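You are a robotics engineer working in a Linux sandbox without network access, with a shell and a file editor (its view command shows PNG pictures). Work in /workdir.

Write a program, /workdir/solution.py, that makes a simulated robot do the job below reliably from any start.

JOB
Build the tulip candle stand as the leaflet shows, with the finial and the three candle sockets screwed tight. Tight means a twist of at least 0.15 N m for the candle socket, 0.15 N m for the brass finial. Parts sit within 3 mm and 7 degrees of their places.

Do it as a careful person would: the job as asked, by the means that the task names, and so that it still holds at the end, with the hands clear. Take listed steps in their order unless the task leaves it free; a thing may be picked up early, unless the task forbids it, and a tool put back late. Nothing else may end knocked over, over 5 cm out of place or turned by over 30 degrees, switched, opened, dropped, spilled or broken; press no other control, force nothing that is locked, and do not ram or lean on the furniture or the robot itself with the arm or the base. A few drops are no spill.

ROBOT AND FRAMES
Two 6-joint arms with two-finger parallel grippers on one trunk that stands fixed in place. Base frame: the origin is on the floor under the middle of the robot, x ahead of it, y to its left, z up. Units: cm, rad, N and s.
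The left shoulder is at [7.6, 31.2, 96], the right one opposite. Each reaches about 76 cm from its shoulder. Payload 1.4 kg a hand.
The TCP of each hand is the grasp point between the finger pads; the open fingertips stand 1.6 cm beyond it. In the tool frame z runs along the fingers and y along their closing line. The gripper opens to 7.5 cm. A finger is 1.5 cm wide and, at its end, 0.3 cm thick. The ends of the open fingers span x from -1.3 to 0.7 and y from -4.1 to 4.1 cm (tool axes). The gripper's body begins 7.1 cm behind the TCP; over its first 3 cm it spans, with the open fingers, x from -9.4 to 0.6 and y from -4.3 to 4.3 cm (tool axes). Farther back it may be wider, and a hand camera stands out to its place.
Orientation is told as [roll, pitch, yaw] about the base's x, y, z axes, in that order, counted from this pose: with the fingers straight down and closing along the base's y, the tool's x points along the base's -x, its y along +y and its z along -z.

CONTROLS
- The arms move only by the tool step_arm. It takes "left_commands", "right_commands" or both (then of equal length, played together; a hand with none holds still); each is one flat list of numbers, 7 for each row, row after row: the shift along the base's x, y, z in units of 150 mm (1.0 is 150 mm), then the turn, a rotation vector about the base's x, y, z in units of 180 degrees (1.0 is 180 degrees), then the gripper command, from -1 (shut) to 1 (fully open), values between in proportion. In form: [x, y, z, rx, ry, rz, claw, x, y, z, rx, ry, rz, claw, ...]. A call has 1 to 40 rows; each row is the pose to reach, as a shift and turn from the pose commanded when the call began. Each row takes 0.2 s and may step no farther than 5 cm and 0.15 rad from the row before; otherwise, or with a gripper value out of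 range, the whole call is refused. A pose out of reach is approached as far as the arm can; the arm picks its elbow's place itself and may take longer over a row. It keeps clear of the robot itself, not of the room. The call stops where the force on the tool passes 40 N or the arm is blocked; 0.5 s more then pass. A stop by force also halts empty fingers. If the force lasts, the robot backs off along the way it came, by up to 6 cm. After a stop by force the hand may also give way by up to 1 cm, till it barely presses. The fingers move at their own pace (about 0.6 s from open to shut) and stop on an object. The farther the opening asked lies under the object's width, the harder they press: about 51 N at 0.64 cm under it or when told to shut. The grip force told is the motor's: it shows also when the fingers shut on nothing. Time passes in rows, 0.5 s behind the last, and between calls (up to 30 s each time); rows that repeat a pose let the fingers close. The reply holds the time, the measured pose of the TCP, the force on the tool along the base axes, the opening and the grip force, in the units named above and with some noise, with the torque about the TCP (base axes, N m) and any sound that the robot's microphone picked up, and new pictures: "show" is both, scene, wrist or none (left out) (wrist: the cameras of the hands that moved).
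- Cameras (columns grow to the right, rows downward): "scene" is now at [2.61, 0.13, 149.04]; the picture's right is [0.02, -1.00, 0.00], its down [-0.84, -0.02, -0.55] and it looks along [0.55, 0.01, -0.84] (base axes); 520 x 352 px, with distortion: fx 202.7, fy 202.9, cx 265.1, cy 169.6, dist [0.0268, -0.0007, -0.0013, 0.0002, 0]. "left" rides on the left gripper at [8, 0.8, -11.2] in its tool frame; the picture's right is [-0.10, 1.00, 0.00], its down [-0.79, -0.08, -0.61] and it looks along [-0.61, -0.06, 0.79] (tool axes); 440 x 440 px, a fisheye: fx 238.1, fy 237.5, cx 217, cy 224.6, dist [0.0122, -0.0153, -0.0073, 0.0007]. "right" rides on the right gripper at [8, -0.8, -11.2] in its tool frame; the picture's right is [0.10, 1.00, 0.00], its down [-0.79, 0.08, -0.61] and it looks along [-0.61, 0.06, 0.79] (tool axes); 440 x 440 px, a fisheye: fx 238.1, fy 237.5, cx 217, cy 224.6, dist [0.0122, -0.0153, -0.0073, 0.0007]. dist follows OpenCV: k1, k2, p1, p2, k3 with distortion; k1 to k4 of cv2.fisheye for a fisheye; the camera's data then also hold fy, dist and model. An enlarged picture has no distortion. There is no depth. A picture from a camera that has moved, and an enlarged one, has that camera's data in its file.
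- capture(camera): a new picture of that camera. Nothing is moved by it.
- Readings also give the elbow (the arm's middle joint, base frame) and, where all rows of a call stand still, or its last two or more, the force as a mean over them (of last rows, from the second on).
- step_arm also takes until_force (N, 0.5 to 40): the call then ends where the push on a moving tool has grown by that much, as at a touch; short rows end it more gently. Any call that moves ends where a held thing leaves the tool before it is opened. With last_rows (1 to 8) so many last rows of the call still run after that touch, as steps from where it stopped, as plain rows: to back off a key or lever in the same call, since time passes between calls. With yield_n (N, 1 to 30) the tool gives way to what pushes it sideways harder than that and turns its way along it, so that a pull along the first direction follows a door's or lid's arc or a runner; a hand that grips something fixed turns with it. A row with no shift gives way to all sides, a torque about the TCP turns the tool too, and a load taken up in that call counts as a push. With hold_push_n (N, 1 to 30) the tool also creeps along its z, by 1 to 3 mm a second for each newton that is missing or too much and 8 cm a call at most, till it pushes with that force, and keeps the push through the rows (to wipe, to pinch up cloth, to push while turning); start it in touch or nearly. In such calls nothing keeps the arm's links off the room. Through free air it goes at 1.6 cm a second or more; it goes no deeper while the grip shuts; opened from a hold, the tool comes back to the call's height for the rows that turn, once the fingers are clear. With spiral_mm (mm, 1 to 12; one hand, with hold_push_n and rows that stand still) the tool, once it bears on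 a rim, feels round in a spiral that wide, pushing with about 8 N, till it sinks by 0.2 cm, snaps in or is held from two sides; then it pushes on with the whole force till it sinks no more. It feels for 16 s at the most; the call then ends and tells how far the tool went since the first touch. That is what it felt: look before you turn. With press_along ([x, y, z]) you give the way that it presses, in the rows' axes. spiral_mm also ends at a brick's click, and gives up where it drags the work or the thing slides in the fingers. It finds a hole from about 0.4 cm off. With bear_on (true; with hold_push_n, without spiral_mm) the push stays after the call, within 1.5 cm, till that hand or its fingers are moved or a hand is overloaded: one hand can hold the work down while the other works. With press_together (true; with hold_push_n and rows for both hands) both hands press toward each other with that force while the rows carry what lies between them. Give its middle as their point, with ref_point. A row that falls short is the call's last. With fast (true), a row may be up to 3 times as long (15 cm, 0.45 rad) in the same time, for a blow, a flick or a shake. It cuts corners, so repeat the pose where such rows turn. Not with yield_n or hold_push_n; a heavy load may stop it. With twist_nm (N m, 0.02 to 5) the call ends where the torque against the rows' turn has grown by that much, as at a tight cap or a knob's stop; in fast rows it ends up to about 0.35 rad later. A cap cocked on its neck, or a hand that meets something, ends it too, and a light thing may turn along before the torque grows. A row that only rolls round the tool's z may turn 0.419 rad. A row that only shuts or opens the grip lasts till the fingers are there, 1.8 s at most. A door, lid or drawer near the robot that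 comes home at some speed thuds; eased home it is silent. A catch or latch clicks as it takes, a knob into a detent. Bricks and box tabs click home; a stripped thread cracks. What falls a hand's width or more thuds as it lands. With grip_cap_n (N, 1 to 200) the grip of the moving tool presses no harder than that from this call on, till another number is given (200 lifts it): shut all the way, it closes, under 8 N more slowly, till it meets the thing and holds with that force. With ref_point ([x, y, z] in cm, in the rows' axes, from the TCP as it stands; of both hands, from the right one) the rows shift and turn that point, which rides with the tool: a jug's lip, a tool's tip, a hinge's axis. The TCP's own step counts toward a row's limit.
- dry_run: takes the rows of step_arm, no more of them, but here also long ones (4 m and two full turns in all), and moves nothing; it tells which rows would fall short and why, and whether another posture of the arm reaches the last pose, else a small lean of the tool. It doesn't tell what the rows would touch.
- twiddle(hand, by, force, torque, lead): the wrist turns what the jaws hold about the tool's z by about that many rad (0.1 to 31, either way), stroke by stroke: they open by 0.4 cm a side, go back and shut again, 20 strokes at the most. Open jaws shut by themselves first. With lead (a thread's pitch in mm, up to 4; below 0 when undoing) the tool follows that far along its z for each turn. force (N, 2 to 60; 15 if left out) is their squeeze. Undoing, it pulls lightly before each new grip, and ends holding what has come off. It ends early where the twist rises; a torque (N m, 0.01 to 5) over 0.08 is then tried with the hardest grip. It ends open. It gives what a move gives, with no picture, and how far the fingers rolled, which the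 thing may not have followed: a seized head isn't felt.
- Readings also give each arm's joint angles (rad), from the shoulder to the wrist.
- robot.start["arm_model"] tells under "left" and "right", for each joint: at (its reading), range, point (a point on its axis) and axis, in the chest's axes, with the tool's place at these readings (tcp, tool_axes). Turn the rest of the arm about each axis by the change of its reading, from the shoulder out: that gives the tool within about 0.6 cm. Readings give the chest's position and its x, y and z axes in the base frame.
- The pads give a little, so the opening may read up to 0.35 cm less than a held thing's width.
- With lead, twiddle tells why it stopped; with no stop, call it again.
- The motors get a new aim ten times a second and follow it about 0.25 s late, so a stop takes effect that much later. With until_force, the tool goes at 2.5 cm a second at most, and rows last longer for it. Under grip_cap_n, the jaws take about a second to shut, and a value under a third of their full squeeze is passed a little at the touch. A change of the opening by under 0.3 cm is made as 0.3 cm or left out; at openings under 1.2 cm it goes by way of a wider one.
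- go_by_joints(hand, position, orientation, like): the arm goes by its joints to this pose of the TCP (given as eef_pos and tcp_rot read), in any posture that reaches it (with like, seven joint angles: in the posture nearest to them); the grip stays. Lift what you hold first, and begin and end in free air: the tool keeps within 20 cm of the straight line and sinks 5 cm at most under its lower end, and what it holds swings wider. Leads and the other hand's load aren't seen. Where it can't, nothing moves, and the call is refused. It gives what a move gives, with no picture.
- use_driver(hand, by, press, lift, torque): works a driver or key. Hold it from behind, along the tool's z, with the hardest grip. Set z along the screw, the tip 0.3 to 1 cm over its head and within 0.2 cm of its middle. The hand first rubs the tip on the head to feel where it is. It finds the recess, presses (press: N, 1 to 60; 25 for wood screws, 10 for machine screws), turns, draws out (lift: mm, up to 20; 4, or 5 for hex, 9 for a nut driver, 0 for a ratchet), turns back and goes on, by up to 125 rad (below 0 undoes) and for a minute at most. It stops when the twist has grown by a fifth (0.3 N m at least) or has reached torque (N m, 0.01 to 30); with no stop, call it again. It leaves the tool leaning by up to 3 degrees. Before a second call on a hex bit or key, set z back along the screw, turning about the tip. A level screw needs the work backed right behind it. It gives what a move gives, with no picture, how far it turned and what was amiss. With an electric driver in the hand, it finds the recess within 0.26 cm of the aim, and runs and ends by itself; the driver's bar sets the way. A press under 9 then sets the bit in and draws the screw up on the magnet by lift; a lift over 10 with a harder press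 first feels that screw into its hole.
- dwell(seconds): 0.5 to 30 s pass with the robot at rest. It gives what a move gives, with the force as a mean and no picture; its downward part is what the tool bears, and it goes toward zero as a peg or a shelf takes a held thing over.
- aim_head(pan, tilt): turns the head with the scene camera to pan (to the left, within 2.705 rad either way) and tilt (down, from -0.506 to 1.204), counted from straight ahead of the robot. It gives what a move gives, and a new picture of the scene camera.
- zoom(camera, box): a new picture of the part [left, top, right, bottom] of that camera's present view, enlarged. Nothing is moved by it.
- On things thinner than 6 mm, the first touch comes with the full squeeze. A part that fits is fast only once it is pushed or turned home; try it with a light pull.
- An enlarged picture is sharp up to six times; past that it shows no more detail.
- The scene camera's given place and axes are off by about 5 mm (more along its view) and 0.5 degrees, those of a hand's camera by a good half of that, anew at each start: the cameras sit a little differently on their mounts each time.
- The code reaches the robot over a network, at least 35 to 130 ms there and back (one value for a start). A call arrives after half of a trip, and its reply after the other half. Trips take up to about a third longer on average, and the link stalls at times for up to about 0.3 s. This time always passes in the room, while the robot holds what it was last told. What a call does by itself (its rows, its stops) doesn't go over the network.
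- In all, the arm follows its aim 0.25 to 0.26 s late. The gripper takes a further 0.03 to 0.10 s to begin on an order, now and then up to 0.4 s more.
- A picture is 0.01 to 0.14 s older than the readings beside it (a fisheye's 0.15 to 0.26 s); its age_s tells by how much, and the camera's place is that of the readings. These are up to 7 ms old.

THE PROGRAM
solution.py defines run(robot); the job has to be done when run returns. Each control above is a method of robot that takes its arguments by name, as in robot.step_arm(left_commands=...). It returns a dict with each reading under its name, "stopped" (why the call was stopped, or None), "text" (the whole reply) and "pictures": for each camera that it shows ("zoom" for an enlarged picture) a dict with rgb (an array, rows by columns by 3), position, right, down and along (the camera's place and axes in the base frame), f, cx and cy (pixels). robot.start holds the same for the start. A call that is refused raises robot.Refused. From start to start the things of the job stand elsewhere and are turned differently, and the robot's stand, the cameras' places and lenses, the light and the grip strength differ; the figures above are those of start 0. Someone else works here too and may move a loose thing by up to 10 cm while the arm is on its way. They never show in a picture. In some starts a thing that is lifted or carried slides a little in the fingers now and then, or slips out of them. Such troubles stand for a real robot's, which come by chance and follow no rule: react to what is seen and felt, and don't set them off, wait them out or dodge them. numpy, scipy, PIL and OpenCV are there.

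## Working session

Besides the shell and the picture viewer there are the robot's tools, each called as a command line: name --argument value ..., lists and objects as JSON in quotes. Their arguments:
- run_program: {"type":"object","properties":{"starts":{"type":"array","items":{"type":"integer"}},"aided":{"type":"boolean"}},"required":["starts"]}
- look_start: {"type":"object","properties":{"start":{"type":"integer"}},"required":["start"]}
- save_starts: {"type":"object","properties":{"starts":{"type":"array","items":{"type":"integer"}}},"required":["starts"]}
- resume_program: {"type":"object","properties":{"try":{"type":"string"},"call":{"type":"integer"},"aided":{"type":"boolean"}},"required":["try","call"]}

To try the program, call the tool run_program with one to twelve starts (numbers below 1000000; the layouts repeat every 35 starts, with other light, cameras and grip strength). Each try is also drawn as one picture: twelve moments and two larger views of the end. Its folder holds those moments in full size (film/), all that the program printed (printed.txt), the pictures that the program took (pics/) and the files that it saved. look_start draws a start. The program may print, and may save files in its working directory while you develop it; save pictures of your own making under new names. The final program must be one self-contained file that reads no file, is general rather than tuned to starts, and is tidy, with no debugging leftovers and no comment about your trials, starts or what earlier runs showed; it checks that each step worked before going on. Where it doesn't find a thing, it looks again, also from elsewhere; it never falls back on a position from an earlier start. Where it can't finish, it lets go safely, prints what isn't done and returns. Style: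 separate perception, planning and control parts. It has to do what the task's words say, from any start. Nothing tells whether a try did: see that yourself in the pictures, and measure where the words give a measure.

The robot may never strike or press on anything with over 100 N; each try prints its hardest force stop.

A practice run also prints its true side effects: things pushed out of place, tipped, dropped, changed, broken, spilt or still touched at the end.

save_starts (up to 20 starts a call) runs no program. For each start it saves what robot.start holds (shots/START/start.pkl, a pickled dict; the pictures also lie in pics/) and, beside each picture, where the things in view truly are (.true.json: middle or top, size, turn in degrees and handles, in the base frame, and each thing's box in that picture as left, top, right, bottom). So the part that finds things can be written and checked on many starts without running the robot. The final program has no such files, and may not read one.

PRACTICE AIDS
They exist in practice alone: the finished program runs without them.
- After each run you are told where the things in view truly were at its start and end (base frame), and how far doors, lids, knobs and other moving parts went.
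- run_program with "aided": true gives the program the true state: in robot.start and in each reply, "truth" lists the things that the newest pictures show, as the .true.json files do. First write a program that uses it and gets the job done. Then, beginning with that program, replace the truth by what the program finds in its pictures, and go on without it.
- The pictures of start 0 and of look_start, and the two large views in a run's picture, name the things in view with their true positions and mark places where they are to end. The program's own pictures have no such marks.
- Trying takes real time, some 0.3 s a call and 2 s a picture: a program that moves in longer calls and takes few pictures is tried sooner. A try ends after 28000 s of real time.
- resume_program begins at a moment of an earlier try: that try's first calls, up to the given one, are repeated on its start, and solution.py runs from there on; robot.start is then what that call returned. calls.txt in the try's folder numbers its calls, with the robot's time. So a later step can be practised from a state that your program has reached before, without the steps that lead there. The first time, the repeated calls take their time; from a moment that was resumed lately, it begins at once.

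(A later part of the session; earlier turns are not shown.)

View /workdir/v/a.png

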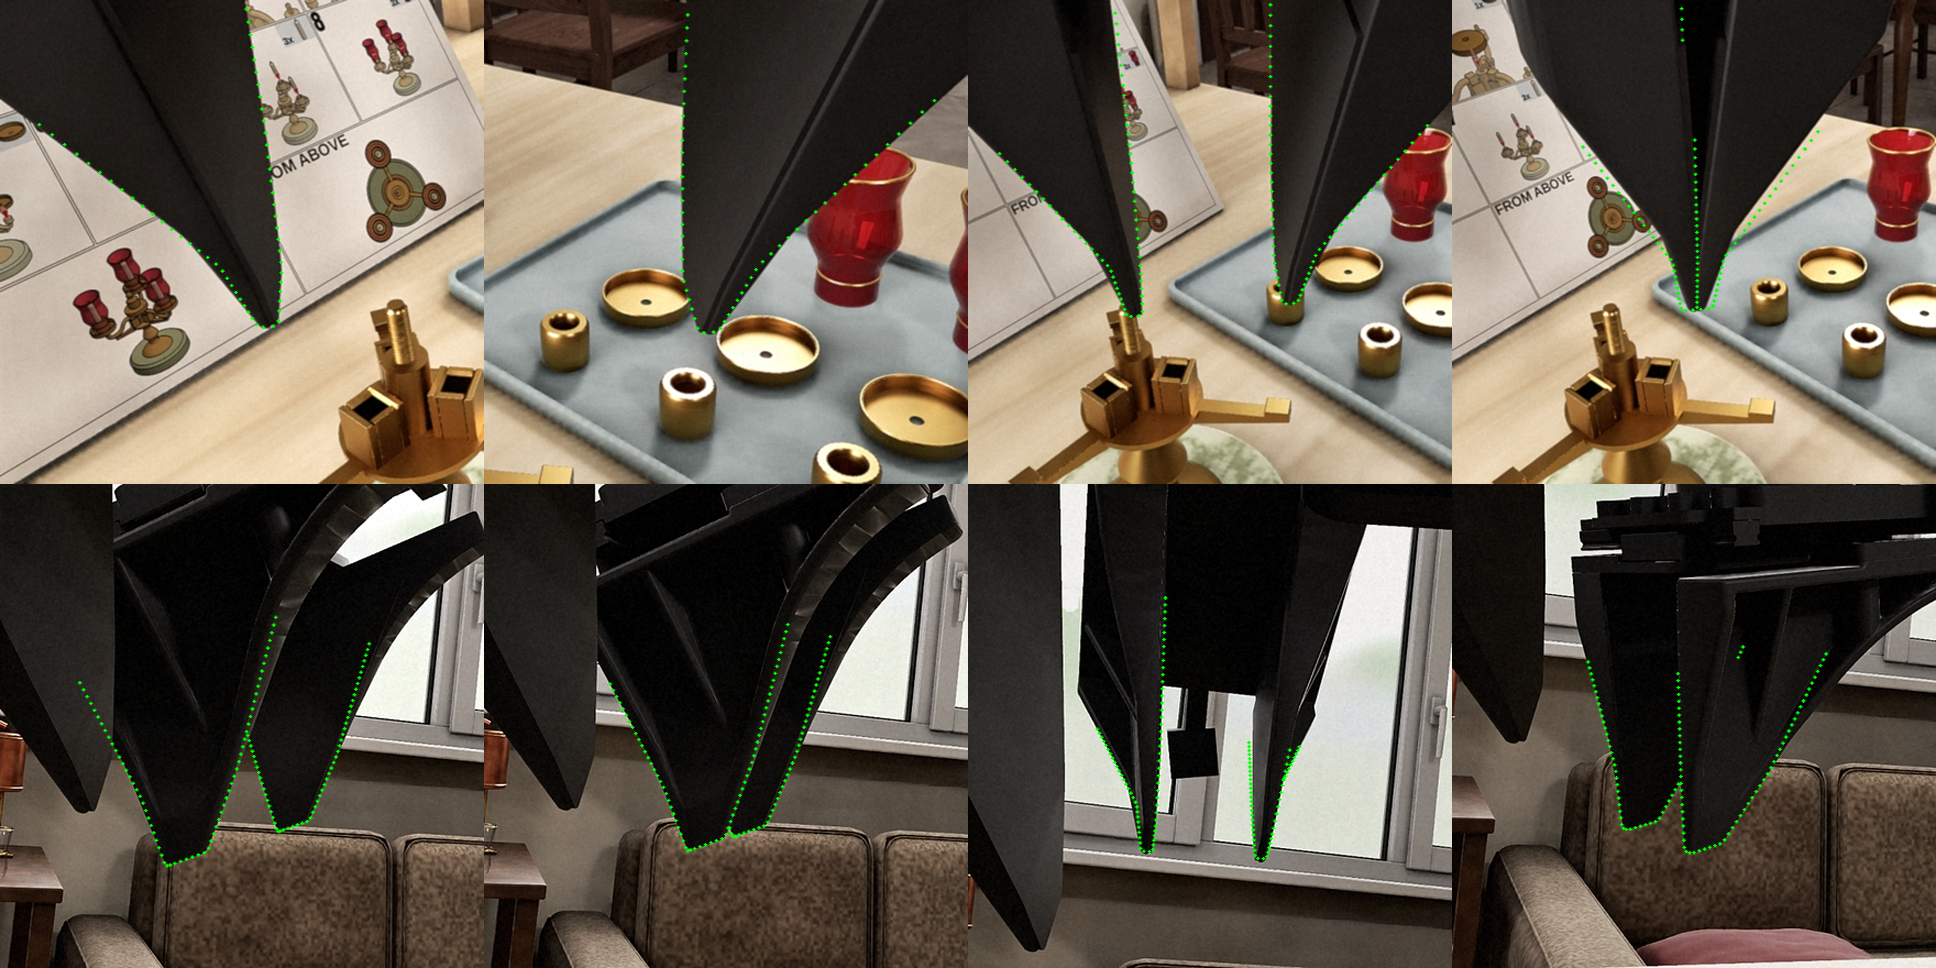

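```bash
cd /workdir && ls -la && cat src/10_geom.py src/20_shape.py
```

```text
total 132
drwxr-xr-x  8 agent agent 4096 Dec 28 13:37 .
drwxr-xr-x 22 root  root  4096 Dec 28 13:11 ..
-rw-r--r--  1 agent agent 3348 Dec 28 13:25 base0.py
-rw-r--r--  1 agent agent  922 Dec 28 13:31 cams.pkl
-rw-r--r--  1 agent agent 4282 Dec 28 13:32 cams2.pkl
-rw-r--r--  1 agent agent 6445 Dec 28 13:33 cams3.pkl
-rw-r--r--  1 agent agent 1046 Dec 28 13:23 e1.py
-rw-r--r--  1 agent agent 1447 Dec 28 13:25 e2.py
-rw-r--r--  1 agent agent  804 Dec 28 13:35 e3.py
-rw-r--r--  1 agent agent 2027 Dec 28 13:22 kin.py
-rw-r--r--  1 agent agent 1112 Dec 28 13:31 m1.py
-rw-r--r--  1 agent agent 2473 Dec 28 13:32 m2.py
-rw-r--r--  1 agent agent 3318 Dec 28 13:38 m3.py
-rw-r--r--  1 agent agent 6134 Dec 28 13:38 models.py
-rw-r--r--  1 agent agent  575 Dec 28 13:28 mont.py
-rw-r--r--  1 agent agent 3131 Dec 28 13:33 par.json
drwxr-xr-x  2 agent agent 4096 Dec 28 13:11 pics
drwxr-xr-x  6 agent agent 4096 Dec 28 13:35 runs
-rw-r--r--  1 agent agent 2662 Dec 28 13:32 shapefit.py
drwxr-xr-x 22 agent agent 4096 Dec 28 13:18 shots
-rw-r--r--  1 agent agent 4152 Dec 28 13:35 solution.py
drwxr-xr-x  2 agent agent 4096 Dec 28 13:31 src
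drwxr-xr-x  3 agent agent 4096 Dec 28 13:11 start0
-rw-r--r--  1 agent agent  836 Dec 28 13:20 t1.py
-rw-r--r--  1 agent agent  645 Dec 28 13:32 t2.py
-rw-r--r--  1 agent agent 1112 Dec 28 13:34 t3.py
drwxr-xr-x  2 agent agent 4096 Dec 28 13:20 v
-rw-r--r--  1 agent agent  647 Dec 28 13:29 view.py
import math

import cv2
import numpy as np
from scipy.spatial import ConvexHull
from scipy.spatial.transform import Rotation

# =====================================================================================
# Geometry (centimetres and radians; a pose is a 4 x 4 matrix)
# =====================================================================================

X, Y, Z = np.eye(3)
DEG = math.pi / 180


def unit(v):
    v = np.asarray(v, float)
    return v / np.maximum(np.linalg.norm(v, axis=-1, keepdims=True), 1e-12)


def rot(vector):
    return Rotation.from_rotvec(vector).as_matrix()


def rotvec(matrix):
    return Rotation.from_matrix(matrix).as_rotvec()


def pose(position=(0, 0, 0), axes=None):
    out = np.eye(4)
    out[:3, 3] = position
    if axes is not None:
        out[:3, :3] = axes
    return out


def upright(position, yaw=0.0):
    return pose(position, rot(Z * yaw))


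def inv(a):
    return pose(-a[:3, :3].T @ a[:3, 3], a[:3, :3].T)


def apply(a, points):
    return np.asarray(points, float) @ a[:3, :3].T + a[:3, 3]


def shifted(a, shift):
    return pose(a[:3, 3] + shift, a[:3, :3])


def nudged(a, twist):
    """The pose shifted by twist[:3] and turned about its own origin by twist[3:]."""
    return pose(a[:3, 3] + twist[:3], rot(twist[3:]) @ a[:3, :3])


def difference(a, b):
    """The twist that nudges b into a."""
    return np.r_[a[:3, 3] - b[:3, 3], rotvec(a[:3, :3] @ b[:3, :3].T)]


def turn_between(a, b):
    """The shortest rotation that takes direction a to direction b."""
    axis = np.cross(a, b)
    return rot(unit(axis) * math.atan2(np.linalg.norm(axis), np.dot(a, b)))


def heading(azimuth):
    return np.array([math.cos(azimuth), math.sin(azimuth), 0.0])


def azimuth_of(v):
    return math.atan2(v[1], v[0])


def wrap(angle, period=2 * math.pi):
    return (angle + period / 2) % period - period / 2


def lean_of(a):
    return math.acos(min(1.0, max(-1.0, a[2, 2])))


# =====================================================================================
# Perception: shapes, with the edges that they show and the sight lines that they block
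# =====================================================================================

class Shape:
    """A rigid body made of turned surfaces and convex blocks."""

    def __init__(self, spacing=0.2):
        self.spacing = spacing
        self.cones = []
        self.blocks = []
        self.creases = []
        self.flanks = []
        self.packed = None

    def lathe(self, profile, at=None, smooth=(), silent=(), colour=0):
        """A surface turned about z from (radius, height) points, with the material on their left.

        Corners listed in smooth show an edge only as an outline; faces listed in silent show none.
        """
        at = np.eye(4) if at is None else at
        profile = np.asarray(profile, float)
        step = unit(np.diff(profile, axis=0))
        normals = np.c_[step[:, 1], -step[:, 0]]
        for i, ((r0, z0), (r1, z1)) in enumerate(zip(profile[:-1], profile[1:])):
            self.cones.append(np.r_[at[:3, 3], at[:3, 2], r0, z0, r1, z1])
            if abs(z1 - z0) > 0.1 and normals[i, 0] > 0 and i not in silent:
                count = max(1, round(math.hypot(r1 - r0, z1 - z0) / self.spacing))
                for t in (np.arange(count) + 0.5) / count:
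                    self.flanks.append(np.r_[at[:3, 3], at[:3, 2], r0 + t * (r1 - r0), z0 + t * (z1 - z0),
                                             normals[i], colour])
        for i in range(1, len(profile) - 1):
            radius, height = profile[i]
            if radius < 0.05 or (i in silent and i - 1 in silent):
                continue
            count = max(12, round(2 * math.pi * radius / self.spacing))
            angle = np.arange(count) * 2 * math.pi / count
            out = np.outer(np.cos(angle), at[:3, 0]) + np.outer(np.sin(angle), at[:3, 1])
            up = at[:3, 2]
            self.creases.append(np.c_[at[:3, 3] + radius * out + height * up, np.cross(up, out),
                                      normals[i - 1, 0] * out + normals[i - 1, 1] * up,
                                      normals[i, 0] * out + normals[i, 1] * up,
                                      np.full(count, i not in smooth), np.full(count, colour)])
        return self

    def tube(self, path, radius):
        """A bent rod through the given points."""
        path = np.asarray(path, float)
        for a, b in zip(path[:-1], path[1:]):
            self.lathe([(radius, 0), (radius, np.linalg.norm(b - a))], pose(a, turn_between(Z, unit(b - a))))
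        return self

    def block(self, corners, at=None, edges=True, colour=0):
        """A convex block from its corners."""
        corners = np.asarray(corners, float) if at is None else apply(at, corners)
        planes = ConvexHull(corners).equations
        _, first = np.unique(np.round(planes, 4) + 0.0, axis=0, return_index=True)
        planes = planes[np.sort(first)]
        self.blocks.append(planes)
        if edges:
            on = np.abs(corners @ planes[:, :3].T + planes[:, 3]) < 1e-3
            for i in range(len(corners)):
                for j in range(i):
                    faces = np.flatnonzero(on[i] & on[j])
                    if len(faces) == 2:
                        self.edge(corners[i], corners[j], *planes[faces, :3], colour=colour)
        return self

    def box(self, x, y, z, at=None, edges=True, colour=0):
        return self.block([(a, b, c) for a in x for b in y for c in z], at, edges, colour)

    def edge(self, a, b, normal_a, normal_b, colour=0):
        """A straight edge between two faces."""
        count = max(1, round(np.linalg.norm(b - a) / self.spacing))
        t = (np.arange(count) + 0.5) / count
        self.creases.append(np.c_[a + np.outer(t, b - a),
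                                  np.tile(np.r_[unit(b - a), normal_a, normal_b, 1, colour], (count, 1))])
        return self

    def pack(self):
        if self.packed is None:
            most = max([len(b) for b in self.blocks], default=1)
            blocks = np.array([np.vstack([b] + [b[:1]] * (most - len(b))) for b in self.blocks]).reshape(-1, most, 4)
            creases = np.vstack(self.creases) if self.creases else np.zeros((0, 14))
            self.packed = np.array(self.cones).reshape(-1, 10), blocks, creases, np.array(self.flanks).reshape(-1, 11)
        return self.packed

    def edges(self, eye):
        """Edge points as seen from eye: place, tangent, outward normal, is outline, can show, colour."""
        _, _, creases, flanks = self.pack()
        view = unit(eye - creases[:, :3])
        facing_a, facing_b = (np.sum(view * creases[:, k:k + 3], axis=1) for k in (6, 9))
        outline = facing_a * facing_b < 0
        shows = outline | ((creases[:, 12] > 0) & (facing_a > 0) & (facing_b > 0))
        parts = [(creases[:, :3], creases[:, 3:6], unit(creases[:, 6:9] + creases[:, 9:12]), outline, shows,
                  creases[:, 13])]
        origin, axis = flanks[:, :3], flanks[:, 3:6]
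        radius, height, n_out, n_up = (flanks[:, k, None] for k in range(6, 10))
        eye_up = np.sum((eye - origin) * axis, axis=1, keepdims=True)
        across = eye - origin - eye_up * axis
        distance = np.maximum(np.linalg.norm(across, axis=1, keepdims=True), 1e-9)
        cosine = (radius - n_up / n_out * (eye_up - height)) / distance
        exists = np.abs(cosine[:, 0]) < 0.98
        cosine = np.clip(cosine, -1, 1)
        for side in (1, -1):
            out = (cosine * across + side * np.sqrt(1 - cosine ** 2) * np.cross(axis, across)) / distance
            parts.append((origin + radius * out + height * axis, n_out * axis - n_up * out,
                          n_out * out + n_up * axis, exists, exists, flanks[:, 10]))
        return [np.concatenate(column) for column in zip(*parts)]

    def hides(self, eye, points):
        """Which of the points this shape hides from eye."""
        cones, blocks, _, _ = self.pack()
        rays = points - eye
        hidden = np.zeros(len(points), bool)
        with np.errstate(divide='ignore', invalid='ignore'):
            if len(cones):
                offset, axis = eye - cones[:, :3], cones[:, 3:6]
                r0, z0, r1, z1 = cones[:, 6:].T
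                eye_up, ray_up = np.sum(offset * axis, axis=1), rays @ axis.T
                aa = np.sum(rays * rays, axis=1)[:, None] - ray_up ** 2
                ab = rays @ offset.T - ray_up * eye_up
                bb = np.sum(offset * offset, axis=1) - eye_up ** 2
                flat = np.abs(z1 - z0) < 1e-3
                t = (z0 - eye_up) / ray_up
                square = aa * t * t + 2 * ab * t + bb
                hit = flat & (t > 0) & (t < 1) & ((square - r0 ** 2) * (square - r1 ** 2) < 0)
                slope = (r1 - r0) / np.where(flat, 1, z1 - z0)
                base = r0 + slope * (eye_up - z0)
                a, b, c = aa - (slope * ray_up) ** 2, ab - base * slope * ray_up, bb - base ** 2
                root = np.sqrt(b * b - a * c)
                for t in ((root - b) / a, (-root - b) / a):
                    height = eye_up + t * ray_up
                    hit |= ~flat & (t > 0) & (t < 1) & ((height - z0) * (height - z1) < 0)
                hidden |= hit.any(axis=1)
            if len(blocks):
                rate = np.einsum('bfk,nk->nbf', blocks[:, :, :3], rays)
                t = -(blocks[:, :, :3] @ eye + blocks[:, :, 3]) / rate
                enters = np.where(rate < 0, t, 0).max(axis=2)
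                leaves = np.where(rate >= 0, t, 1).min(axis=2)
                hidden |= (enters < np.minimum(leaves, 1)).any(axis=1)
        return hidden
```

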